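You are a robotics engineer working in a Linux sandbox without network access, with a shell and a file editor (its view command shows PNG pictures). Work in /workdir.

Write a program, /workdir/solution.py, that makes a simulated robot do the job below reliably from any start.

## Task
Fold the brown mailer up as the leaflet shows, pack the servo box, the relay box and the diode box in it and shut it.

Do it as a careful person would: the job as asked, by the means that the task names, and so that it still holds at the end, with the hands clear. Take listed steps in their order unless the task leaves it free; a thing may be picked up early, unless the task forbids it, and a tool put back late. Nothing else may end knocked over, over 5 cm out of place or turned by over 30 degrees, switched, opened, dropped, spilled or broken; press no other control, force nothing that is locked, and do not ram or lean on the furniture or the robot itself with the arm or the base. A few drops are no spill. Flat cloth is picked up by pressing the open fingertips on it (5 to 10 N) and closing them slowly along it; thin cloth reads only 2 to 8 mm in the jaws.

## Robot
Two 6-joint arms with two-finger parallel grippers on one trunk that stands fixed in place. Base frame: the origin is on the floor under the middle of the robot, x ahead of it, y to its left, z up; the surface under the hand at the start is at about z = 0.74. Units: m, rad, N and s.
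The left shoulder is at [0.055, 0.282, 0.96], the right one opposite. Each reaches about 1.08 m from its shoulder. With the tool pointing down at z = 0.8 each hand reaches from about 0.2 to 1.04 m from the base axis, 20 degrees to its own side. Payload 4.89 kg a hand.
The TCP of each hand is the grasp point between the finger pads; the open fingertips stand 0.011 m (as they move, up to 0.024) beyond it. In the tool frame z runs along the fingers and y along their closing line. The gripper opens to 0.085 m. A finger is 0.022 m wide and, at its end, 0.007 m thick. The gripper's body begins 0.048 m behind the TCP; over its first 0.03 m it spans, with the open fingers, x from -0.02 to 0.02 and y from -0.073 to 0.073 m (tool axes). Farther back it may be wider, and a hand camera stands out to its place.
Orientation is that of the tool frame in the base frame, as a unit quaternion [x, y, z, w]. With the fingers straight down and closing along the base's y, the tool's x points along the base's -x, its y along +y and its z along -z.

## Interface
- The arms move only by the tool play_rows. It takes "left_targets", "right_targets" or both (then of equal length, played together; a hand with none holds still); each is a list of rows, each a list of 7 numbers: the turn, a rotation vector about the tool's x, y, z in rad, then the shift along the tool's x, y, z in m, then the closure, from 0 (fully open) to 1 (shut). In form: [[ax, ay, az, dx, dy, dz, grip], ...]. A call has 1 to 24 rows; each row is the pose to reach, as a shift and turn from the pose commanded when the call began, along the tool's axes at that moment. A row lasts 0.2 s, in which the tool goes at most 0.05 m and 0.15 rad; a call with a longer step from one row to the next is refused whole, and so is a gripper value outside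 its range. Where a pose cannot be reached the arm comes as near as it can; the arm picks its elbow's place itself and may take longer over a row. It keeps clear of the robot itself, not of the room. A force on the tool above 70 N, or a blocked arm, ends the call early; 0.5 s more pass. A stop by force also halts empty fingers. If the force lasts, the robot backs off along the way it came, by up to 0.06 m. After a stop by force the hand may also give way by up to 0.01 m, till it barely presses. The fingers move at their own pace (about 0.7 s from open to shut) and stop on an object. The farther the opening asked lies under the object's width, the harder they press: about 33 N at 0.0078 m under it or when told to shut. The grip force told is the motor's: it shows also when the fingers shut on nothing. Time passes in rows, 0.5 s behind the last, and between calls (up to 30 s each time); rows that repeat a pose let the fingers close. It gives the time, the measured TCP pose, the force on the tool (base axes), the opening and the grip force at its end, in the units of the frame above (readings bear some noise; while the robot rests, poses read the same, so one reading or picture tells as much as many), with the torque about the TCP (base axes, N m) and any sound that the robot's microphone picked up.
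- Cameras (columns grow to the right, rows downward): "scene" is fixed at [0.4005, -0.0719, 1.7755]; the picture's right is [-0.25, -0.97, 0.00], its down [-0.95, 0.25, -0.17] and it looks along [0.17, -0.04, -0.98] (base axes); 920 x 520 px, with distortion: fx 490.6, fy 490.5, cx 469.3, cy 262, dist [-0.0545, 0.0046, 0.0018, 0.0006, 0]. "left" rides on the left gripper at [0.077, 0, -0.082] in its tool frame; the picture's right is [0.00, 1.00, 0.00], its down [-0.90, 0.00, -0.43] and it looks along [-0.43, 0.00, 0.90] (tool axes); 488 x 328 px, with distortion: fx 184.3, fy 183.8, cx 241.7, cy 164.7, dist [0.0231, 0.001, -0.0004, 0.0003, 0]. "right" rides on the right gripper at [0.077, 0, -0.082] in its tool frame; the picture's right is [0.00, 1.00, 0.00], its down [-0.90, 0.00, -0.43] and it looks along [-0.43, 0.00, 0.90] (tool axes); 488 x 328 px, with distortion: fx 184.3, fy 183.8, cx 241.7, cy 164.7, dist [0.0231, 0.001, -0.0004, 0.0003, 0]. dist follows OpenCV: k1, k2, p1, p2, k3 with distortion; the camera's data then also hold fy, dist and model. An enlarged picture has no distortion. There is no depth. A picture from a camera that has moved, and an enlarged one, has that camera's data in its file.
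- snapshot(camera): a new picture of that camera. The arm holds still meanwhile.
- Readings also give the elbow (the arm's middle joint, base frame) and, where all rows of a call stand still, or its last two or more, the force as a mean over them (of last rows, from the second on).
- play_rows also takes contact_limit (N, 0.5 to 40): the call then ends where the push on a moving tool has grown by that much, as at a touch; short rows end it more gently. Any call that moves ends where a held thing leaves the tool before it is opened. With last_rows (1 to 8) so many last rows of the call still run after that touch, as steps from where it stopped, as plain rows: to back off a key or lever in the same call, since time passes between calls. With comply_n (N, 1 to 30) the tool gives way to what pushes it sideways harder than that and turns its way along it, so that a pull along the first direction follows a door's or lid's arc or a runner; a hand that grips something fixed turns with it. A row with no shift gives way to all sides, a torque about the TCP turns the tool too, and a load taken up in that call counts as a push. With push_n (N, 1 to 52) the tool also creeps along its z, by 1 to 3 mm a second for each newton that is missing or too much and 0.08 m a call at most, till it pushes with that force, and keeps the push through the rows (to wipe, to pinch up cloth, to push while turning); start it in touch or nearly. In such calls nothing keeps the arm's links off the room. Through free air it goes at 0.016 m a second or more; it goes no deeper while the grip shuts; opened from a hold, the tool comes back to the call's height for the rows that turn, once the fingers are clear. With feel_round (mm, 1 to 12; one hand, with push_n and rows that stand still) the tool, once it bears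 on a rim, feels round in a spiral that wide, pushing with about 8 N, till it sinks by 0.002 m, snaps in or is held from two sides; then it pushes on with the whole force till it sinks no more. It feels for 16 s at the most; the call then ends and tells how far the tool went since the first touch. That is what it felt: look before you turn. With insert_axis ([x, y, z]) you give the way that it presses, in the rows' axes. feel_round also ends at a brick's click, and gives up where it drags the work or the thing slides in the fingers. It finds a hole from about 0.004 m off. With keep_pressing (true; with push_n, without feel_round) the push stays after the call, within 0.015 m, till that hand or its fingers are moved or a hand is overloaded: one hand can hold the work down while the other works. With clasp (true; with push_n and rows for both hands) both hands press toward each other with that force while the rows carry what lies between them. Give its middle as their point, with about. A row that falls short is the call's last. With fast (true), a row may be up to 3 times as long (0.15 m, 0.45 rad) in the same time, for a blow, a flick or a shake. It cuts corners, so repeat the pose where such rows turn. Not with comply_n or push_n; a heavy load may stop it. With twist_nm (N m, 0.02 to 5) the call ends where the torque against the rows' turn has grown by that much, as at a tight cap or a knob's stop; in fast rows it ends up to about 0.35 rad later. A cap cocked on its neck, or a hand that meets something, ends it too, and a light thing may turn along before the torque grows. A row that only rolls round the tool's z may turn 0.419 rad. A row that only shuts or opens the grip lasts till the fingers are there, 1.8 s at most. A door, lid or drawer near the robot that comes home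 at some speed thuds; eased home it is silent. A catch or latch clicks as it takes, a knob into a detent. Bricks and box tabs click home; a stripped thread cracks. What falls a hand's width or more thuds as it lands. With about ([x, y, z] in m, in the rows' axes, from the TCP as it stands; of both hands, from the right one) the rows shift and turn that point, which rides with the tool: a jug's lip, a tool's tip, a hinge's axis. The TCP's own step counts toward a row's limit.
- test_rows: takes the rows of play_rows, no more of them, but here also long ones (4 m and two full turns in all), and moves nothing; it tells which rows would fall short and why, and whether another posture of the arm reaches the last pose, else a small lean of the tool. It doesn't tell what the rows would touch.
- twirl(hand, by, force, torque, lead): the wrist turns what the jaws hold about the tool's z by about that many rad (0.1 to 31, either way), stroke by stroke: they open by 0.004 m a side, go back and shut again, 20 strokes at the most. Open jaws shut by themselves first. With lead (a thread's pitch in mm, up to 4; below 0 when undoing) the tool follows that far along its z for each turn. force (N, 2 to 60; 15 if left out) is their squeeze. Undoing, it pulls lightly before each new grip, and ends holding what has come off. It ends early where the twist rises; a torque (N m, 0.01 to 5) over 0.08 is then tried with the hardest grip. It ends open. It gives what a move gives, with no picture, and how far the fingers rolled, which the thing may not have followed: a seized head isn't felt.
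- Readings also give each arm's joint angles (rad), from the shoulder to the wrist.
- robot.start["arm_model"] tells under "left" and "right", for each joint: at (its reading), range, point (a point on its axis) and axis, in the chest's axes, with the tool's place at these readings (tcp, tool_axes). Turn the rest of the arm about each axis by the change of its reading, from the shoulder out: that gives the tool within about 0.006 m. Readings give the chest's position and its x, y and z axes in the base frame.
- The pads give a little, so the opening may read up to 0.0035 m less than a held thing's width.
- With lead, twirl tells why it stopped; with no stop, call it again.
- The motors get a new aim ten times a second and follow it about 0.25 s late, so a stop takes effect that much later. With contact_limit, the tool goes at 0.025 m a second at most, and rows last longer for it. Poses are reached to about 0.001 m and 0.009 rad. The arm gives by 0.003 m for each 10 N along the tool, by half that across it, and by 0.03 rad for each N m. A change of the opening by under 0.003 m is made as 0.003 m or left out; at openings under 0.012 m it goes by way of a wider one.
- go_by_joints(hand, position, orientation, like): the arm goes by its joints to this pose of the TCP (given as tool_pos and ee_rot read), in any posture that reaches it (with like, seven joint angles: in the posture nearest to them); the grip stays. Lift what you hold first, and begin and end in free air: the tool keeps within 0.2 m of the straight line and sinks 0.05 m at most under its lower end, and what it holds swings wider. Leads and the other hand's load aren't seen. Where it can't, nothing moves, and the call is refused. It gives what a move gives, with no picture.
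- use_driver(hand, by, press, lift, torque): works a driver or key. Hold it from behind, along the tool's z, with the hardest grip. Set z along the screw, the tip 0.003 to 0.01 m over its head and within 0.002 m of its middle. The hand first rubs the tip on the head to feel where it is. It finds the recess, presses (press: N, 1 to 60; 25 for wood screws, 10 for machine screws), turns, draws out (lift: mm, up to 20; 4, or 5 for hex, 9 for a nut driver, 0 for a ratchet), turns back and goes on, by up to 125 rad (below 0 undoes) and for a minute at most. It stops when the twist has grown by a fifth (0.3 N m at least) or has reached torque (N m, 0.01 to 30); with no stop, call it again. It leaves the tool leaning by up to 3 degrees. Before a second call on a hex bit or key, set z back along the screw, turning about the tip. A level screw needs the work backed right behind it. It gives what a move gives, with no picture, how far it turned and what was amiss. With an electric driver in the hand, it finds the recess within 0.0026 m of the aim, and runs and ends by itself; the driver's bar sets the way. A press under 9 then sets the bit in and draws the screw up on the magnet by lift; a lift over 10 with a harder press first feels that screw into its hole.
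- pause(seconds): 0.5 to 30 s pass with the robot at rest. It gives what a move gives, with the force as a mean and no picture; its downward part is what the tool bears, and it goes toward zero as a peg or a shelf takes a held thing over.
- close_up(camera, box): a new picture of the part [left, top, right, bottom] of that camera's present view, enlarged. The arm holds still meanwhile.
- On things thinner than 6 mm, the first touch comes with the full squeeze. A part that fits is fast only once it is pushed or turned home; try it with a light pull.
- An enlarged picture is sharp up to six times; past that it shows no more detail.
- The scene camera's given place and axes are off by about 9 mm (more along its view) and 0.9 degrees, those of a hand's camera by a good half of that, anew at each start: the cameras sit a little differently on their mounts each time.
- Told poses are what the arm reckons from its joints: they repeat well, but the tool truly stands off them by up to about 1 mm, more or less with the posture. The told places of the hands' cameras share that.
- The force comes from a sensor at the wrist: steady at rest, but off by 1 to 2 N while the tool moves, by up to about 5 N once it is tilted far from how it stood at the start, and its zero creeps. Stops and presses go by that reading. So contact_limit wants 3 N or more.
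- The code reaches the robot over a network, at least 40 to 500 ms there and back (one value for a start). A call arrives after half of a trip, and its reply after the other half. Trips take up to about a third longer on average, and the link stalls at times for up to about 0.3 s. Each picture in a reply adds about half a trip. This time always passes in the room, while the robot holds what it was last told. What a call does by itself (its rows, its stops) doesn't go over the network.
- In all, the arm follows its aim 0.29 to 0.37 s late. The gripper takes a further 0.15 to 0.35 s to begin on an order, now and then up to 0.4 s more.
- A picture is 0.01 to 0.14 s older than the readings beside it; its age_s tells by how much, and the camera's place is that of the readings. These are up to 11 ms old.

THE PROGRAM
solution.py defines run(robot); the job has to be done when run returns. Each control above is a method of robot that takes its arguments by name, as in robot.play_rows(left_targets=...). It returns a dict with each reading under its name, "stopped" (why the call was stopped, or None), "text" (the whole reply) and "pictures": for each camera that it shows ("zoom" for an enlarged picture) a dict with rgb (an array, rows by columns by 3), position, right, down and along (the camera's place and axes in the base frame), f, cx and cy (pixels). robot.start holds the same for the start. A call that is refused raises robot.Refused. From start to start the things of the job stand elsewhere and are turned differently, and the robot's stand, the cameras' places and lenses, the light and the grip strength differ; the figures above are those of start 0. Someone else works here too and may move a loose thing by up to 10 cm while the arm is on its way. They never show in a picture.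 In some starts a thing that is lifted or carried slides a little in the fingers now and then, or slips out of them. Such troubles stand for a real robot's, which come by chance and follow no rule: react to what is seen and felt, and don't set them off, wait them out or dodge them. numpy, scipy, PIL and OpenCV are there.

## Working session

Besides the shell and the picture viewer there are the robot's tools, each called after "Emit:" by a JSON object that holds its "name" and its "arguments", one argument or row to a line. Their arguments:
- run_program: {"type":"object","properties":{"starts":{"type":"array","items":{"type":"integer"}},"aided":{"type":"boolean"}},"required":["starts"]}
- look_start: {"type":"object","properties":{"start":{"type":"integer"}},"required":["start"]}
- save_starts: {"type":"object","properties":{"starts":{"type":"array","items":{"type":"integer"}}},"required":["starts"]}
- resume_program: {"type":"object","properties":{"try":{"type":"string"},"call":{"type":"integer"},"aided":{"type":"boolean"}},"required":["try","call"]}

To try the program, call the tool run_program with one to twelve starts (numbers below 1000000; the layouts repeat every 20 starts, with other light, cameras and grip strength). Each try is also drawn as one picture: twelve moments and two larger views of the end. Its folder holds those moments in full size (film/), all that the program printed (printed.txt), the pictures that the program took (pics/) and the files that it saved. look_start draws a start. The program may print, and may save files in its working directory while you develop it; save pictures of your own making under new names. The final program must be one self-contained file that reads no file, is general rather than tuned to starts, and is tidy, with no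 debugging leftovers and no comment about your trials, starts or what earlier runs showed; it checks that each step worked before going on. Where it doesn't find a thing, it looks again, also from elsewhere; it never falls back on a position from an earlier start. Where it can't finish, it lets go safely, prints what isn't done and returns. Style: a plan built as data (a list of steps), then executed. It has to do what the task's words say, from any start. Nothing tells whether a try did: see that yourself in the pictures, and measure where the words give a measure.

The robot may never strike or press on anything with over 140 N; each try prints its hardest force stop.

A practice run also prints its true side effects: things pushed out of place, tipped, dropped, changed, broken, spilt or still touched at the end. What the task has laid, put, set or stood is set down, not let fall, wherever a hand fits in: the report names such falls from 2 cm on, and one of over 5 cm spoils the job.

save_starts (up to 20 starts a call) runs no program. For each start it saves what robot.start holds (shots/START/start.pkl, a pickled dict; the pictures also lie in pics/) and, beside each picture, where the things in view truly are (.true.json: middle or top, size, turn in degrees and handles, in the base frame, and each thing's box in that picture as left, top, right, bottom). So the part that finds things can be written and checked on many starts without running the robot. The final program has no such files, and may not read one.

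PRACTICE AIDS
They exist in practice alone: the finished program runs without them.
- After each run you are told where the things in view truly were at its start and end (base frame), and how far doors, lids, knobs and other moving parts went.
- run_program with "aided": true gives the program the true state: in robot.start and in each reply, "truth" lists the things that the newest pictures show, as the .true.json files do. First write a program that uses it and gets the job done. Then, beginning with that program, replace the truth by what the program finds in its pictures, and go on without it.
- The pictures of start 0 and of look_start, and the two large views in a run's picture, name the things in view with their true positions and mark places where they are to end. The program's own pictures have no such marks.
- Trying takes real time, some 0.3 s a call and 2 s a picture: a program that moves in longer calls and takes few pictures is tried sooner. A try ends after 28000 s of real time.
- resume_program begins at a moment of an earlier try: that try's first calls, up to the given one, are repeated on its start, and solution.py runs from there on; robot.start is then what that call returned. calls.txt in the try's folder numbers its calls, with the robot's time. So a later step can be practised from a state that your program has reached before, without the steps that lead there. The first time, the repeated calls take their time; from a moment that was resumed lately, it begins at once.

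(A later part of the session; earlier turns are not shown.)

```bash
cd /workdir && cat src/e_folds.py src/f_plan.py
```

```text
# ---------------------------------------------------------------- folding

def swung(hinge, outward, angle, radius, up=Z):
    """The point on the outer face of a panel folded by `angle`, at `radius` from its hinge."""
    return (hinge + (outward * cos(angle) + up * sin(angle)) * radius
            + outer_normal(outward, angle, up) * CARD / 2)


def outer_normal(outward, angle, up=Z):
    return outward * sin(angle) - up * cos(angle)


def lift_by_edge(job, hand, hinge, outward, length, axes, preload, arc):
    """Press a fingertip against the edge of a flat panel and carry the edge up by friction.

    `arc` lists angles, each with how much farther the finger presses in there.
    """
    def at(angle, radius, lift):
        return job.touching(swung(hinge, outward, angle, radius) + Z * lift, outward, axes)

    job.go(hand, [at(0, length + 8, 80), at(0, length + 8, 5)], free=True)
    idle = job.force(hand)
    for depth in (1, 2.2, 3.4):
        job.go(hand, [at(0, length + 8, -depth)], step=4)
        bearing = (job.force(hand) - idle)[2]
        if bearing > 1.5:
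            break
    table, radius = job.tip(hand)[2], length - preload / 2
    for _ in range(3):
        job.go(hand, [at(0, radius, 0.35 * (bearing - 1) - depth)], step=4)
        force = job.force(hand) - idle
        lacking = preload - (force @ outward - 0.5 * max(force[2], 0))
        if lacking < 1:
            break
        radius -= np.clip(0.6 * lacking, 0.8, 3)
    angles, deeper = np.transpose(arc)
    job.go(hand, [at(angle, radius - np.interp(angle, angles, deeper), table)
                  for angle in np.linspace(0, angles[-1], 14)[1:]], step=6)


def sink(job, hand, pose_at, height, limit=40):
    """Lower the fingers until they truly are at `height`, or push with `limit`; the arm gives under load."""
    aim = job.tip(hand)[2]
    for _ in range(6):
        now, force = job.tip(hand)[2], np.linalg.norm(job.force(hand))
        if now < height + 1 or force > limit:
            break
        aim -= min(1.4 * (now - height), 0.3 * (limit - force) + 2, 12)
        job.go(hand, [pose_at(max(height, now - 12), aim)], step=3)


def raise_front_wall(job, hand):
    def at(angle, radius, x):
        return job.touching(swung(vec(x, -54, CARD / 2), -Y, angle, radius), -Y, leaning())

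    lift_by_edge(job, hand, vec(25, -54, CARD / 2), -Y, 57.3, leaning(), 10, ((0, 0), (40, 0), (65, -2)))
    job.go(hand, [at(78, 51, 25), at(90, 49, 30), at(105, 48, 38), at(120, 48, 46)], step=8)
    job.go(hand, [at(90, 48, 46), at(60, 50, 46), at(45, 70, 46), at(45, 70, 46).raised(50)], step=20, free=True)


def break_back_crease(job, hand):
    """Hinge the floor up by its front wall while the back wall is held flat, then lay the floor down again."""
    def at(angle, opening=0, y=0):
        fold = vec(0, 54, CARD / 2) + turn(X, -angle) @ vec(40, y - 108, 0)
        tilt = turn(X, -0.55 * angle)
        return job.at(fold + tilt @ vec(0, 0, 34), tilt @ leaning(camera=(1, 0)), opening)

    job.go(hand, [at(0, 70, -8).raised(60), at(0, 70, -8)], free=True)
    job.go(hand, [at(0, 50, -4), at(0, 30), at(0, 30), at(0), at(0), at(0)])
    job.go(hand, [at(angle) for angle in (9, 18, 27, 36, 45, 55, 55, 46, 37, 28)], step=13)
    job.release(OTHER[hand])
    job.go(OTHER[hand], [job.at((-170, 0, 110), leaning(-30, 0, (-1, 0)), OPEN)], free=True)
    job.go(hand, [at(angle) for angle in (20, 10, 1)], step=15)
    job.look({'back wall': 18, 'front wall': 90})
    job.hold(OTHER[hand], 'side flap')
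    job.go(hand, [job.arms.aim[hand].opened(70)])
    job.back_out(hand, 80)


def swing_back_wall(job, hand):
    """Swing the back wall far over, with the lid as a lever."""
    def at(angle, radius, below=0):
        return job.touching(swung(vec(-20, 54, CARD / 2), Y, angle, radius) - Z * below, Y, leaning())

    _, y, z = job.point('tuck flap', 0, 267.8)
    rest = np.degrees(np.arctan2(z, y - 54))
    job.go(hand, [job.at((120, 120, 220), leaning()), at(rest + 25, 235), at(rest, 228), at(rest, 228, 24)], free=True)
    job.go(hand, [at(rest, 212, 20)], step=8)
    job.go(hand, [at(angle, 212, 20) for angle in np.linspace(rest, max(rest, 50), 6)]
           + [at(angle, 212, 25) for angle in range(60, 91, 10) if angle > rest]
           + [at(angle, 187) for angle in range(100, 141, 10)], step=25)
    job.go(hand, [at(angle, 187) for angle in range(130, 69, -10)]
           + [at(60, 200), at(60, 250), job.at((160, 80, 250), leaning())], step=35, free=True)


def overfold_back_wall(job, hand):
    """Reach behind the lid and press the back wall down toward the floor."""
    def axes(lean, roll):
        return turn(vec(-sin(65), cos(65), 0), lean) @ leaning(camera=(cos(roll), sin(roll)))

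    def at(angle, x, lean, roll=-80, radius=46):
        return job.touching(swung(vec(x, 54, CARD / 2), Y, angle, radius), outer_normal(Y, angle), axes(lean, roll))

    job.go(hand, [job.at((200, 110, 170), axes(35, -80)), job.at((140, 140, 70), axes(58, -80)), at(50, 66, 58)],
           free=True)
    job.go(hand, [at(70, 66, 58), at(80, 64, 55), at(90, 62, 52), at(100, 58, 46, -82), at(110, 54, 40, -85),
                  at(122, 47, 30, -88, 48), at(135, 40, 20, -90, 50)], step=10)
    sink(job, hand, lambda height, aim: job.at((36, 18 + height / 4, aim), axes(20, -90)), 17)
    job.go(hand, [at(135, 45, 20, -90), at(110, 55, 40, -85), at(90, 62, 52), at(65, 66, 58),
                  job.at((150, 110, 80), axes(50, -80)), job.at((200, 60, 130), leaning(20, 10))], step=20, free=True)


def push_front_wall(job, hand, angles):
    """Get behind the front wall and fold it through these angles; returns the way back."""
    s = SIDE[hand]

    def at(angle, radius):
        return job.touching(swung(vec(30 * s, -54, CARD / 2), -Y, angle, radius), -Y, leaning(0, -15))

    job.go(hand, [job.at((30 * s, -120, 90), leaning()), job.at((30 * s, -120, 32), leaning())], free=True)
    path = [job.at((30 * s, -100, 32), leaning())]
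    path += [at(angle, np.interp(angle, (95, 135), (48, 53))) for angle in angles]
    job.go(hand, path, step=10)
    return path[:0:-1] + [at(70, 55), at(70, 55).raised(50)]


def overfold_front_wall(job, hand):
    way_back = push_front_wall(job, hand, (80, 95, 110, 125, 135))
    sink(job, hand, lambda height, aim: job.at((30, -9 - 0.35 * height, aim), leaning(0, -15)), 16, limit=34)
    job.go(hand, way_back, step=20, free=True)


EAR_SWEEPS = {     # the ear's angle; the fingertip's radius, the hand's lean outward and backward, the tip's height
    'back': ((-65, 40, 45, 8, 18), (-37, 40, 45, 5, 18), (0, 38, 48, 0, 16), (45, 38, 45, -5, 14),
             (90, 38, 38, -15, 14), (120, 40, 30, -22, 15), (170, 42, 28, -24, 15)),
    'front': ((-65, 38, 0, 0, 30), (-30, 38, 10, 0, 28), (0, 38, 25, 0, 22), (45, 38, 35, 0, 15),
              (90, 30, 40, 0, 13), (120, 32, 40, -3, 13), (170, 42, 42, 8, 14)),
}


def fold_ear(job, hand, wall):
    s, back = SIDE[hand], 1 if wall == 'back' else -1
    angles, *columns = np.transpose(EAR_SWEEPS[wall])

    def at(angle):
        radius, outward, backward, height = (np.interp(angle, angles, column) for column in columns)
        pose = job.touching(swung(vec(85 * s, 54 * back, height), X * s, angle, radius, -Y * back),
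                            outer_normal(X * s, angle, -Y * back), leaning(outward * s, backward))
        return pose.raised(TABLE + height - pose.tip[2])

    start, end = at(-65), at(70)
    if wall == 'back':
        job.go(hand, [job.at((200 * s, -20, 120), leaning(20 * s)), job.at((200 * s, 110, 80), leaning(45 * s, 8)),
                      start.shifted(job.axes @ vec(45 * s, 25, 15)), start], free=True)
    else:
        job.go(hand, [start.raised(60), start], free=True)
    job.go(hand, [at(angle) for angle in (*range(-45, 91, 15), 105, 121, 137, 153, 168, 168)], step=11)
    job.go(hand, [at(135), at(110), at(90), end, end.shifted(job.axes @ vec(50 * s, 0, 45))], step=20, free=True)


def square_walls(job, hand):
    """Folding the ears opens the front and back walls a little: push them upright again."""
    s = SIDE[hand]

    def behind_lid(angle, radius=190):
        return job.touching(swung(vec(20 * s, 54, CARD / 2), Y, angle, radius), Y, leaning())

    way_in = [job.at((160 * s, 60, 250), leaning()), behind_lid(62, 200).raised(60)]
    job.go(hand, [*way_in, behind_lid(62, 200)], free=True)
    job.go(hand, [behind_lid(angle) for angle in (80, 90, 102, 102)], step=15)
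    job.go(hand, [behind_lid(75), *way_in[::-1], job.at((150 * s, -70, 150), leaning())], free=True)
    job.go(hand, push_front_wall(job, hand, (75, 90, 100, 100)), step=20, free=True)


def roll_side_wall(job, hand):
    """Raise the side flap, roll it over the ears and click its inner wall into the floor."""
    s, y = SIDE[hand], -6
    outward, hinge, upright = X * s, vec(88 * s, y, CARD / 2), leaning(camera=(s, 0))

    def at_edge(angle, radius, below=0):
        return job.touching(swung(hinge, outward, angle, radius) - Z * below, outward, upright)

    def behind(x, z, roll=0):
        return job.at((s * x, y, z), leaning(0, -8, (s * cos(roll), -sin(roll))))

    def astride(x, z, opening, lean=0):
        """The inner fingertip at (x, z), the outer one beyond the wall."""
        return job.at((s * (x + opening / 2 * cos(lean)), y, z + opening / 2 * sin(lean)),
                      leaning(-lean * s, -8), opening)

    lift_by_edge(job, hand, hinge, outward, 122, upright, 5, ((0, 0), (15, 1), (30, 1), (36, 1.3)))
    job.go(hand, [at_edge(25, 121), at_edge(15, 123), at_edge(12, 130), at_edge(1, 130)], step=12)
    job.go(hand, [at_edge(1, 119)] + [at_edge(angle, np.interp(angle, (5, 20, 65), (119, 117.5, 116)),
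                                              np.interp(angle, (40, 65), (8, 0))) for angle in range(5, 66, 5)], step=8)
    job.go(hand, [behind(125, 108), behind(105, 108), behind(85, 105), behind(68, 94, 30), behind(56, 78, 70),
                  behind(49, 66, 90)], step=8)
    job.go(hand, [astride(49, 66, 15), astride(49, 66, 30), astride(50, 66, 45), astride(50, 45, 45),
                  astride(51, 28, 45), astride(51, 28, 45)], step=5)
    job.go(hand, [astride(58, 24, 38, 4), astride(66, 22, 31, 8), astride(73, 21, 24, 8), astride(77, 21, 19, 8),
                  astride(77, 21, 19, 8)], step=5)
    for height, opening in ((21, 15), (21, 10), (14, 10)):
        job.go(hand, [astride(79.5, height, opening, 8)] * 2, step=5)
    job.go(hand, [astride(71, 20, 31, 8)] * 4)
    job.go(hand, [astride(71, 100, 31)], free=True)


def up_lid(angle):
    """Along a panel that has swung forward by `angle` from upright."""
    return vec(0, -sin(angle), cos(angle))


def lid_angle(job):
    return job.state['back wall'] + job.state['lid'] - 90


def break_tuck_flap(job, hand):
    """Pinch the tuck flap and bend it forward while the lid leans back."""
    s = SIDE[hand]

    def at(lid, flap, opening=0, beyond=20):
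        fold = LID_HINGE + X * 20 * s + LID_DEPTH * up_lid(lid)
        pinch = job.at(fold + beyond * up_lid(flap), turn(X, flap) @ leaning(camera=(s, 0)))
        return pinch.opened(opening)

    start = vec(0, job.state['tuck flap']) + lid_angle(job)
    bent, rest = vec(-55, 50), vec(-24, 28)
    job.go(hand, [job.at((150 * s, 0, 260), leaning(camera=(s, 0)), 60), at(*start, 60, 80), at(*start, 60)], free=True)
    job.go(hand, [at(*start, 20)] + [at(*start)] * 3)
    job.go(hand, [at(*angles) for angles in (*np.linspace(start, bent, 9), *np.linspace(bent, rest, 5))], step=15)
    job.go(hand, [at(*rest, 60)] * 4 + [at(*rest, 60, 80), job.at((150 * s, 0, 240), leaning(camera=(s, 0)), 60)],
           free=True)


def fold_wing(job, hand):
    """Pinch the wing and turn it, sweep it on against the lid, and squeeze the fold."""
    outward, up, front = X * SIDE[hand], up_lid(lid_angle(job)), up_lid(lid_angle(job) + 90)
    crease, axes = LID_HINGE + outward * 77, tool_axes(-up - outward, outward - up)

    def pinching(angle, opening, away=0):
        swing = turn(np.cross(outward, front), angle)
        return job.at(crease + up * 62 + swing @ (outward * 30 - axes[:, 2] * away), swing @ axes).opened(opening)

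    def astride(out, ahead, opening, away=0):
        """The front finger `ahead` of the lid, and `out` beyond the crease."""
        tip = crease + outward * out + up * 75 + front * (ahead - opening / 2)
        return job.at(tip + axes @ vec(PAD_WIDTH / 2, 0, -away), axes, opening)

    set_angle = max(job.state[hand + ' wing'], 0)
    if set_angle < 40:
        job.go(hand, [pinching(set_angle, 50, 110), pinching(set_angle, 50)], free=True)
        job.go(hand, [pinching(set_angle, 0)] * 4)
        job.go(hand, [pinching(angle, 0) for angle in (*np.linspace(set_angle, 110, 12), 110, 100, 90, 80, 70, 60)])
        job.go(hand, [pinching(60, 25)] * 3 + [pinching(60, 25, 50)], step=20)
    job.go(hand, [astride(70, 15, 40, 10), astride(45, 15, 40)], step=20, free=True)
    job.go(hand, [astride(24, 21, 42), astride(12, 27, 44), astride(1.4, 30, 44), astride(1.4, 30, 44)], step=5)
    job.go(hand, [astride(-15, 27, 35), astride(-23, 18, 22), astride(-25, 10, 14), astride(-25, 10, 14)], step=4)
    job.go(hand, [astride(-25, CARD / 2, 0)] * 4)
    job.go(hand, [astride(-25, 16, 30)] * 3 + [astride(-25, 35, 50)] + [astride(-25, 60, 75)] * 3
           + [astride(-25, 60, 75, 90)], step=12, free=True)


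def shut_lid(job, hand):
    """Push the lid over with one finger, curl the tuck flap in with the other, and press the lid home."""
    s = SIDE[hand]

    def on_lid(lid, inset):
        return LID_HINGE + X * 10 * s + (LID_DEPTH - inset) * up_lid(lid) + CARD / 2 * up_lid(lid - 90)

    def pushing(lid, inset, lean, opening):
        return job.at(on_lid(lid, inset) + up_lid(lean + 90) * opening / 2, turn(X, lean) @ leaning(camera=(s, 0)),
                      opening)

    def curling(lid, flap, lean, reach):
        on_flap = (LID_HINGE + X * 10 * s + LID_DEPTH * up_lid(lid) + reach * up_lid(lid + flap)
                   + CARD / 2 * up_lid(lid + flap - 90))
        inset = (on_lid(lid, 0) - on_flap) @ up_lid(lean) / cos(lid - lean)
        return pushing(lid, inset, lean, np.linalg.norm(on_flap - on_lid(lid, inset)))

    start = lid_angle(job) - 11
    behind = pushing(start, 12, -15, OPEN)
    job.go(hand, [job.at((120 * s, 70, 260), leaning(10 * s, 10, (s, 0)), OPEN), behind.raised(90), behind], free=True)
    job.go(hand, [pushing(lid, 12, -15, OPEN) for lid in np.linspace(start, 55, 10)], step=10)
    job.go(hand, [pushing(55, 12, -10, 42)] * 2, step=5)
    job.go(hand, [curling(55, 55, -5, 30), curling(55, 70, 0, 30), curling(55, 85, 6, 30), curling(55, 100, 12, 28),
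                  curling(55, 112, 15, 26), curling(55, 112, 15, 26)], step=4)
    job.go(hand, [curling(60, 112, 17, 25), curling(65, 112, 20, 25), curling(72, 106, 22, 24)], step=4)
    home = pushing(90, 30, 0, 70)
    job.go(hand, [pushing(72, 30, 0, 60)] * 2 + [pushing(80, 30, 0, 65), home, home.raised(-2)], step=5)
    job.back_out(hand, 80)


# ---------------------------------------------------------------- the plan

Step = namedtuple('Step', 'words action check tries', defaults=[None, 3])


def held(hand, where, action):
    """The action, done while the other hand holds the mailer down."""
    def held_action(job):
        if job.hold(OTHER[hand], where):
            job.release(hand)
            job.stand_by(hand)
            job.look()
        action(job)
    return held_action


def fold(words, action, hand, hold, angles, **details):
    """A step after which each crease named in `angles` has to rest between its least and most angle."""
    def check(job):
        job.stand_by(hand)
        job.look({crease: usual for crease, (_, usual, _) in angles.items()})
        return all(least <= job.state[crease] <= most for crease, (least, _, most) in angles.items())
    return Step(words, held(hand, hold, partial(action, hand=hand, **details)), check)


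def blank_is_placed(job):
    find_blank(job)
    return at_work_place(job)


def clear_hands(job):
    for hand in HANDS:
        job.release(hand)
        job.stand_by(hand)


PLAN = [
    Step('find the mailer and the boxes', survey),
    *(Step(f'set the {name} aside', partial(set_aside, name=name), partial(is_aside, name=name), 5)
      for name in ('relay box', 'diode box', 'servo box')),
    Step('find the mailer again', find_blank),
    Step('move the mailer to the work place', move_blank, blank_is_placed, 6),
    Step('calibrate the cameras', calibrate),
    fold('raise the front wall', raise_front_wall, 'right', 'floor', {'front wall': (45, 60, 100)}),
    fold('break the back crease', break_back_crease, 'right', 'back wall',
         {'back wall': (8, 18, 100), 'front wall': (45, 60, 100)}),
    fold('raise the back wall', swing_back_wall, 'right', 'side flap', {'back wall': (50, 63, 100)}),
    fold('set the back wall upright', overfold_back_wall, 'right', 'side flap', {'back wall': (80, 88, 105)}),
    fold('set the front wall upright', overfold_front_wall, 'right', 'side flap', {'front wall': (80, 90, 105)}),
    *(fold(f'fold the {hand} {wall} ear in', fold_ear, hand, 'side flap', {f'{hand} {wall} ear': (65, 82, 120)},
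           wall=wall) for hand in ('right', 'left') for wall in ('back', 'front')),
    fold('square the front and back walls', square_walls, 'left', 'side flap',
         {'front wall': (82, 88, 100), 'back wall': (82, 88, 100)}),
    *(fold(f'roll the {hand} side wall in', roll_side_wall, hand, hold,
           {f'{hand} outer wall': (80, 90, 100), f'{hand} wall top': (60, 80, 120),
            f'{hand} inner wall': (60, 99, 120)})
      for hand, hold in (('left', 'side flap'), ('right', 'side wall'))),
    fold('crease the tuck flap', break_tuck_flap, 'right', 'side wall',
         {'lid': (-40, -23, -10), 'tuck flap': (35, 52, 90)}),
    *(Step(f'pack the {name}', held('right', 'side wall', partial(pack, name=name)), partial(is_packed, name=name), 5)
      for name in SLOTS),
    *(fold(f'fold the {hand} wing in', fold_wing, hand, 'side wall', {f'{hand} wing': (85, 93, 120)})
      for hand in ('right', 'left')),
    fold('shut the lid', shut_lid, 'left', 'side wall', {'lid': (85, 90, 100), 'tuck flap': (80, 89, 100)}),
    Step('take the hands away', clear_hands),
]


def let_go(job, hand):
    """Set down a box that the hand holds, open the fingers and lift them clear."""
    job.holds.pop(hand, None)
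    with suppress(Trouble, job.robot.Refused):
        aim, opening = job.arms.aim[hand], job.arms.measured[hand].opening
        if opening > max(aim.opening + 4, 15):
            job.go(hand, [within_reach(hand, aim).raised(TABLE + 2 - aim.tip[2])], contact_limit=6)
        job.go(hand, [job.arms.aim[hand].opened(min(opening + 10, OPEN))])
        job.back_out(hand, max(TABLE + 130 - job.arms.aim[hand].tip[2], 20))


def succeeds(job, step, part):
    """Run a step's action or check; after trouble, free the hands that don't hold the mailer down."""
    try:
        return part(job) is not False
    except (Trouble, job.robot.Refused) as trouble:
        print(f'Trouble in "{step.words}": {trouble}')
        for hand in HANDS:
            if hand not in job.holds:
                let_go(job, hand)
        return False


def carry_out(job, step):
    for _ in range(step.tries):
        done = succeeds(job, step, step.action)
        if succeeds(job, step, step.check) if step.check else done:
            return True
    return False


def run(robot):
    job = Job(robot)
    for index, step in enumerate(PLAN):
        if not carry_out(job, step):
            for hand in HANDS:
                let_go(job, hand)
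            print('Not done:', '; '.join(step.words for step in PLAN[index:]))
            return
    print('The mailer is folded, packed and shut.')
```

```bash
cd /workdir && cat dev/build.py dev/shim.py dev/load.py dev/ed.py dev/kin.py dev/fake.py dev/mont.py
```

```text
"""build.py final | build.py [truth=1] [until=words] [resume=RUN:step index]"""
import sys,glob,pickle,base64,py_compile,zlib
src=''.join(open(f).read() for f in sorted(glob.glob('/workdir/src/[a-z]_*.py')))
if sys.argv[1:]!=['final']:
    opt=dict(a.split('=',1) for a in sys.argv[1:])
    if 'resume' in opt:
        run,k=opt['resume'].split(':'); d=pickle.load(open(glob.glob(f'/workdir/runs/{run}*/**/data.pkl',recursive=True)[0],'rb'))
        steps=[pickle.loads(s) for s in d['steps']]; s=[s for s in steps if k in s['words']][0]
        print('resume at call',s['call'],s['words']); opt['resume']=base64.b64encode(pickle.dumps(s)).decode()
    src+=f'\nOPT = {opt!r}\n'+open('/workdir/dev/shim.py').read()
    if 'extra' in opt: src+=open('/workdir/dev/'+opt['extra']).read()
open('/workdir/solution.py','w').write(src); py_compile.compile('/workdir/solution.py',doraise=True)


# ================================================================ development shim
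import pickle, time, base64, traceback
np.set_printoptions(precision=1, suppress=True, linewidth=200)
SHORT = {n: ''.join(w[0] for w in n.split()).upper() for n in STATE[3:]}
SHORT.update({'lid': 'LID', 'left wing': 'LLW', 'right wing': 'RLW'})
LOG = open('log.txt', 'w')
def log(*a): print(*a, file=LOG, flush=True)

class Spy:
    def __init__(s, robot, n=0):
        s.r, s.n, s.start, s.Refused, s.truth, s.t, s.shots = robot, n, robot.start, robot.Refused, {}, robot.start['t'], []
        s.seen = {}; s.job = None
    def __getattr__(s, name):
        def call(**k):
            s.n += 1
            rep = getattr(s.r, name)(**k); s.t = rep.get('t', s.t)
            tr = rep.get('truth')
            if name == 'snapshot':
                tr = (tr.get('things', tr) if isinstance(tr, dict) else tr) or []
                for t in tr:
                    n = t['name'].replace('brown mailer ', '').replace('lid wing', 'wing'); s.truth[n] = t; s.seen[n] = s.n
            else:
                extra = [l for l in rep['text'].split('\n') if l.strip() and not l.startswith(('left_', 'right_', 't:', 'chest', 'left joints allow', 'right joints allow', 'stops so far'))]
                j = s.job; hs = [h for h in HANDS if h + '_targets' in k]
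                if j is not None and j.state is not None:
                    def d(h):
                        p = Pose(np.array(rep[h + '_tool_pos']) * 1000, Rotation.from_quat(rep[h + '_ee_rot']).as_matrix(), rep[h + '_gripper_width'] * 1000)
                        return f"{h[0]}{'*' if h in hs else ''} {(p.tip - j.origin) @ j.axes} w{p.opening:.1f} F{np.array(rep[h + '_ft_force']) @ j.axes}"
                    log('    ', s.n, f'{s.t:.0f}', *[d(h) for h in (hs + [h for h in HANDS if h not in hs])], str(extra)[:170] if extra and not rep.get('stopped') else '')
                if rep.get('stopped'): log('   STOP', s.n, rep['stopped'][:90])
            return rep
        return call

def true_state(spy, old):
    T = spy.truth; fresh = {n for n, k in spy.seen.items() if k > spy.n - 3}
    if 'brown mailer' not in fresh: return None
    m = T['brown mailer']; src = [(0, 0)]; dst = [m['centre'][:2]]
    for n, p in {'front wall': (0, -54), 'back wall': (0, 54), 'left outer wall': (-88, 0), 'right outer wall': (88, 0), 'lid': (0, 112), 'tuck flap': (0, 216.6), 'left inner wall': (-153.3, 0), 'right inner wall': (153.3, 0), 'left wall top': (-146.4, 0), 'right wall top': (146.4, 0)}.items():
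        if n in fresh and T[n]['pivot'][2] < .743: src.append(p); dst.append(T[n]['pivot'][:2])
    src = np.array(src, float); dst = np.array(dst) * 1000; a = src - src.mean(0); b = dst - dst.mean(0)
    yaw = np.degrees(np.arctan2((a[:, 0] * b[:, 1] - a[:, 1] * b[:, 0]).sum(), (a * b).sum()))
    yaw = m['yaw'] + np.clip(wrap(yaw - m['yaw']), -.5, .5) if len(src) > 1 else m['yaw']
    c = dst.mean(0) - turn(Z, yaw)[:2, :2] @ src.mean(0)
    st = {**old, 'x': c[0], 'y': c[1], 'yaw': yaw}; known = {n for n in STATE[3:] if n in fresh}
    st.update({n: float(T[n]['now']) for n in known})
    for n in fresh:
        if n.endswith(' ear'):
            w = n.split()[1] + ' wall'
            if w not in known:
                p = (np.array(T[n]['pivot']) * 1000 - (*c, TABLE)) @ turn(Z, yaw); st[w] = np.degrees(np.arctan2(p[2] - 1.4, (-p[1] if 'front' in w else p[1]) - 54))
    return st, known, m['tilt']

def show(st, known=None):
    return f"({st['x']:.1f},{st['y']:.1f},{st['yaw']:.1f}) " + ' '.join(f"{SHORT[n]}{'' if known is None or n in known else '?'}={st[n]:.0f}" for n in STATE[3:] if abs(st[n]) >= 2.5)

DATA = {'looks': [], 'steps': []}
def save(): pickle.dump(DATA, open('data.pkl', 'wb'))
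def compare(job, tag, before=None, creases=(), count=3):
    spy = job.robot; got = true_state(spy, getattr(job, 'true', job.state))
    rec = dict(tag=tag, call=spy.n, count=count, before=before, creases=creases, seen=dict(job.state), mounts={k: v.copy() for k, v in job.mounts.items()}, truth=got, boxes={n: spy.truth.get(n) for n in BOX_COLOURS})
    DATA['looks'].append(rec)
    if got is None: log('  LOOK', spy.n, tag, 'seen', show(job.state)); return
    st, known, tilt = got; job.true = st
    err = {n: job.state[n] - st[n] for n in STATE}
    log('  LOOK', spy.n, tag, show(st, known), f'tilt {tilt}' if tilt else '', f"| err {err['x']:.1f},{err['y']:.1f},{wrap(err['yaw']):.1f}", *[f'{SHORT[n]}{err[n]:+.0f}' for n in STATE[3:] if n in known and abs(err[n]) > 4])
    if OPT.get('truth') and tag == 'look':
        st.update({n: v for n, v in dict(creases).items() if n not in known and n.endswith((' ear', 'wing', 'top', 'inner wall', 'flap'))}); job.state = dict(st)

_look = Job.look
def look(job, creases=(), *a, **k):
    before = dict(job.state); t0 = time.process_time()
    try: return _look(job, creases, *a, **k)
    finally: compare(job, 'look', before, creases)
Job.look = look
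_find = find_blank
def find_blank(job):
    v = _find(job); compare(job, 'blank'); return v
PLAN = [s._replace(action=find_blank) if s.action is _find else s for s in PLAN]
_see = see_box
def see_box(job, hand, name, *a, **k):
    r = _see(job, hand, name, *a, **k); t = job.robot.truth.get(name); b = job.boxes[name]
    DATA['looks'].append(dict(tag='box', call=job.robot.n, name=name, hand=hand, truth=t, box=tuple(b), found=bool(r), mounts={k: v.copy() for k, v in job.mounts.items()}))
    log('  BOX', job.robot.n, name, bool(r), np.array(b[:3]), b.size, f'{b.fit:.2f}', *(['err', vec(b.x - t['centre'][0] * 1000, b.y - t['centre'][1] * 1000, wrap(b.yaw - t['yaw'], 180)), 'tilt', t['tilt']] if t else []))
    return r

def run(robot):
    res = pickle.loads(base64.b64decode(OPT['resume'])) if 'resume' in OPT else None
    spy = Spy(robot, res['call'] if res else 0); job = Job(spy); spy.job = job; first = 0; tries = []
    if res:
        first = [s.words for s in PLAN].index(res['words']); job.__dict__.update(res['job']); job.arms.aim = {h: Pose(*p) for h, p in res['aim'].items()}
        job.boxes = {n: Box(*b) for n, b in job.boxes.items()}
        if job.room is not None: job.room = job.room.astype(float)
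    try:
        for index, step in list(enumerate(PLAN))[first:]:
            d = {k: v for k, v in job.__dict__.items() if k not in ('robot', 'arms')}; d['boxes'] = {n: tuple(b) for n, b in job.boxes.items()}
            if job.room is not None: d['room'] = np.minimum(job.room, 255).astype(np.uint8)
            DATA['steps'].append(pickle.dumps(dict(words=step.words, call=spy.n, job=d, aim={h: tuple(p) for h, p in job.arms.aim.items()})))
            if step.words == OPT.get('until'): break
            log(f'STEP {index} call {spy.n} t {spy.t:.0f} {step.words}'); count = [0]
            def action(job, step=step): count[0] += 1; log(' TRY', count[0]); step.action(job)
            ok = carry_out(job, step._replace(action=action))
            if step.action is calibrate: compare(job, 'calibrated', count=7); log('  mounts', {k: (v * (1000, 1000, 1000, 1, 1, 1)).round(1) for k, v in job.mounts.items()})
            if step.action is survey: log('  work place', job.work_place)
            if count[0] > 1: tries.append(f'{step.words} x{count[0]}')
            save()
            if not ok:
                print('FAILED', index, step.words, 'call', spy.n); log('FAILED', step.words); [let_go(job, h) for h in HANDS]; break
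        else: print('ALL DONE')
    except Exception: print(traceback.format_exc()[-600:]); log(traceback.format_exc())
    save(); print('; '.join(tries), f't {spy.t:.0f}'); log('END', spy.n, spy.t)
    if hasattr(job, 'true'): print(show(job.true))
import json,pickle,glob,sys,time,os
from PIL import Image
for f in sorted(glob.glob('/workdir/src/[a-z]_*.py')): exec(compile(open(f).read(),f,'exec'))
np.set_printoptions(precision=2,suppress=True,linewidth=200)
def shot(s):
    st=pickle.load(open(f'/workdir/shots/{s}/start.pkl','rb')); T={}
    for f in glob.glob(f'/workdir/shots/{s}/pics/*.true.json'):
        d=json.load(open(f)); T.update({t['name']:t for t in (d.get('things',d) if isinstance(d,dict) else d)})
    return st,T
def picfile(f):
    d=json.load(open(f[:-4]+'.json')); d['rgb']=np.array(Image.open(f).convert('RGB')); return d
def grid(ims,cols,out='/workdir/v/m.png'):
    h=max(i.shape[0] for i in ims); w=max(i.shape[1] for i in ims); rows=-(-len(ims)//cols); o=np.zeros((rows*h,cols*w,3),np.uint8)
    for k,i in enumerate(ims): o[k//cols*h:k//cols*h+i.shape[0],k%cols*w:k%cols*w+i.shape[1]]=i if i.ndim==3 else i[...,None]
    Image.fromarray(o).save(out)
import re as _re
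def run_pics(run):
    """call number -> picture file"""
    d=f'/workdir/runs/{run}'
    calls=[int(l.split()[0]) for l in open(d+'/calls.txt') if l.split()[-1] in('snapshot','close_up')]
    fs=sorted((f for f in glob.glob(d+'/pics/*.png') if not os.path.basename(f).startswith('000')),key=lambda f:int(os.path.basename(f).split('_')[0]))
    return dict(zip(calls[len(calls)-len(fs):],fs))
def sub(f,a,b):
    p='/workdir/'+f; s=open(p).read(); assert s.count(a)==1,(f,a,s.count(a)); open(p,'w').write(s.replace(a,b))
def between(f,a,b,new):
    """replace from a up to (not including) b; b=None: to the end"""
    p='/workdir/'+f; s=open(p).read(); assert s.count(a)==1,(f,a,s.count(a)); i=s.index(a); j=s.index(b,i+1) if b else len(s); open(p,'w').write(s[:i]+new+s[j:])
exec(open('/workdir/dev/load.py').read())
from scipy.spatial import cKDTree
def hp(w,st=4):
    t=tip_length(w); h=w/2; parts={}
    def box(n,x0,x1,y0,y1,z0,z1):
        g=np.meshgrid(*[np.linspace(a,b,max(2,int(abs(b-a)/st)+1)) for a,b in ((x0,x1),(y0,y1),(z0,z1))]); parts.setdefault(n,[]).append(np.stack(g,-1).reshape(-1,3))
    for s in (1,-1):
        box('pad',-11,11,s*h,s*(h+7),t-37,t)
        for d in range(6,45,4): box('stem',-7-d*.14,7+d*.14,s*(h+6),s*(h+13+.42*(d-6)),t-d,t-d)
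        box('knuckle',-14,14,s*(h+1),s*(h+31),t-58,t-44)
        for f in np.linspace(0,1,9):
            y=(h+31)*(1-f)+f*(64+w*.1); z=(t-51)*(1-f)+f*(-66-w*.26); box('link',-16,16,s*(y-12),s*y,z-5,z+5)
            y=(h+7)*(1-f)+f*13; z=(t-44)*(1-f)+f*(-78); box('inner',-19,19,s*(y-6),s*(y+6),z-3,z+3)
    box('body',-20,20,-17,17,-60,-48); box('body',-30,30,-43,43,-110,-66); box('block',-56,-31,-17,17,-140,-82); box('cam',62,100,-17,17,-115,-80)
    for z in range(-290,-100,6):
        a=np.linspace(0,2*np.pi,48); r=40 if z>-170 else 48; parts.setdefault('wrist',[]).append(np.c_[r*np.cos(a),r*np.sin(a),np.full(48,z)])
    return {k:np.vstack(v) for k,v in parts.items()}
START=pickle.load(open('/workdir/shots/16/start.pkl','rb'))
class Arm:
    def __init__(s,start,h):
        m=start['arm_model'][h]; s.q0=np.array(m['at']); s.rng=np.array(m['range']); s.P=np.array(m['point'])+np.array(start['chest position']); s.W=np.array(m['axis'],float)
        s.tcp=np.array(m['tcp'])+np.array(start['chest position']); s.R=np.array(m['tool_axes']).T
        u,_,v=np.linalg.svd(s.R); s.R=u@v; s.idx=[0,1,3,4,5,6]
    def fk(s,q):
        R=np.eye(3); t=np.zeros(3); pts=[]; axs=[]
        for i in s.idx:
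            w=s.W[i]/np.linalg.norm(s.W[i]); pts.append(R@s.P[i]+t); axs.append(R@w)
            Ri=cv2.Rodrigues(w*(q[i]-s.q0[i]))[0]; t=t+R@(s.P[i]-Ri@s.P[i]); R=R@Ri
        return R@s.tcp+t,R@s.R,np.array(pts),np.array(axs)
    def ik(s,p,R,q=None):
        q=np.array(s.q0 if q is None else q,float)
        for _ in range(100):
            p1,R1,pts,axs=s.fk(q); e=np.r_[p-p1,0.3*cv2.Rodrigues(R@R1.T)[0].ravel()]
            if np.linalg.norm(e)<2e-4: return q,True
            J=np.r_[np.cross(axs,p1-pts).T,0.3*axs.T]; dq=J.T@np.linalg.solve(J@J.T+1e-4*np.eye(6),e)
            q[s.idx]+=dq*min(1,0.2/np.abs(dq).max()); q=np.clip(q,s.rng[:,0],s.rng[:,1])
        return q,False
ARMS={h:Arm(START,h) for h in HANDS}

def _samp(poly,st=3):
    p=np.array(poly[:,:2],np.float32); lo,hi=p.min(0),p.max(0)
    g=np.stack(np.meshgrid(np.arange(lo[0],hi[0]+.1,st),np.arange(lo[1],hi[1]+.1,st)),-1).reshape(-1,2)
    g=[q for q in g if cv2.pointPolygonTest(p,tuple(map(float,q)),False)>=0]
    for a,b in zip(p,np.roll(p,-1,0)): g+=list(np.linspace(a,b,int(np.linalg.norm(b-a)/st)+2))
    return np.c_[np.array(g),np.full(len(g),1.4)]
SAMP={n:_samp(p.outline) for n,p in PANELS.items()}
def world(q): return {k:q[0]+v@q[1].T for k,v in hp(q[2]).items()}
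def report(q,state,oth=None,lim=10,tag=''):
    H=world(q); C={n:SAMP[n]@R.T+t for n,(R,t) in placements(state).items()}; out=[]
    if oth is not None: C['HAND']=np.vstack(list(world(oth).values()))
    for n,c in C.items():
        T=cKDTree(c); best=sorted((T.query(v,distance_upper_bound=60)[0].min()-1.4,k) for k,v in H.items())
        b=[f'{k}:{d:.0f}' for d,k in best if d<lim][:3]
        if b: out.append(n+'['+' '.join(b)+']')
    print(tag,' '.join(out))
"""Dry run: a fake robot that only follows rows; vision is stubbed. Reports clearances and IK."""
exec(open('/workdir/dev/load.py').read())
class Fake:
    class Refused(Exception): pass
    def __init__(s,st):
        s.start=st; s.p={h:Pose(np.array(st[h+'_tool_pos'])*1000,Rotation.from_quat(st[h+'_ee_rot']).as_matrix(),85.) for h in HANDS}; s.F={h:np.zeros(3) for h in HANDS}; s.t=0; s.rows=[]; s.grip=0; s.tag=''
    def play_rows(s,**k):
        p0=dict(s.p); hs=[h for h in HANDS if h+'_targets' in k]; n=len(k[hs[0]+'_targets']); assert 1<=n<=24
        for i in range(n):
            for h in hs:
                r=np.array(k[h+'_targets'][i]); q=Pose(p0[h].tcp+p0[h].axes@r[3:6]*1000,p0[h].axes@cv2.Rodrigues(r[:3])[0],85*(1-r[6]))
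                assert np.linalg.norm(q.tcp-s.p[h].tcp)<50 and np.linalg.norm(s.p[h].turn_to(q))<.15
                s.p[h]=q; s.F[h]=Z*k.get('push_n',0)
            s.rows.append((s.tag,dict(s.p),hs))
        s.t+=.2*n+.8; rep={'text':'','stopped':None}
        for h in HANDS: rep.update({h+'_tool_pos':s.p[h].tcp/1000,h+'_ee_rot':Rotation.from_matrix(s.p[h].axes).as_quat(),h+'_gripper_width':max(s.p[h].opening,36 if abs(s.p[h].opening-28)<.01 else 0)/1000,h+'_ft_force':s.F[h]})
        return rep
    def snapshot(s,camera): return s.start
def dry(start=16,place=None):
    st,T=shot(start); r=Fake(st); job=Job(r); survey(job); print(job.work_place)
    globals().update(see_box=lambda *a:True); Job.look=lambda *a,**k:None
    for step in PLAN[1:]:
        r.tag=step.words; t=r.t
        if 'calibrate' in step.words: job.state=flat_blank(*(place or job.work_place),-90); continue
        if 'again' in step.words: continue
        step.action(job)
        if step.check and step.check.__class__ is not partial and step.check.__closure__:
            c={k:v.cell_contents for k,v in zip(step.check.__code__.co_freevars,step.check.__closure__)}; job.stand_by(c['hand'])
            r.rows.append(('state',dict(job.state),None))
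            job.state.update({n:{'break the back crease':18,'raise the back wall':64,'raise the front wall':62}.get(step.words,{'lid':-23 if 'crease' in step.words else 90,'tuck flap':52 if 'crease' in step.words else 90}.get(n,88)) for n in c['angles']})
        elif 'pack' in step.words: job.stand_by('right')
        print(f'{r.t-t:5.0f}',step.words)
    print(r.t); return r
if __name__=='__main__': r=dry(); pickle.dump([(t,{h:tuple(p) for h,p in q.items()} if hs else q,hs) for t,q,hs in r.rows],open('/tmp/rows.pkl','wb'))
import sys,glob
from PIL import Image, ImageDraw
# usage: mont.py out cols scale files...
out,cols,sc=sys.argv[1],int(sys.argv[2]),float(sys.argv[3])
fs=sys.argv[4:]
ims=[Image.open(f).convert('RGB') for f in fs]
w=int(max(i.size[0] for i in ims)*sc); h=int(max(i.size[1] for i in ims)*sc)
W=Image.new('RGB',(w*cols,h*((len(ims)+cols-1)//cols)))
for k,(f,i) in enumerate(zip(fs,ims)):
    s=min(w/i.size[0],h/i.size[1]); i=i.resize((int(i.size[0]*s),int(i.size[1]*s)),Image.LANCZOS)
    ImageDraw.Draw(i).text((4,4),f.split('/')[-1],fill=(255,255,0))
    W.paste(i,((k%cols)*w,(k//cols)*h))
W.save(out)
```

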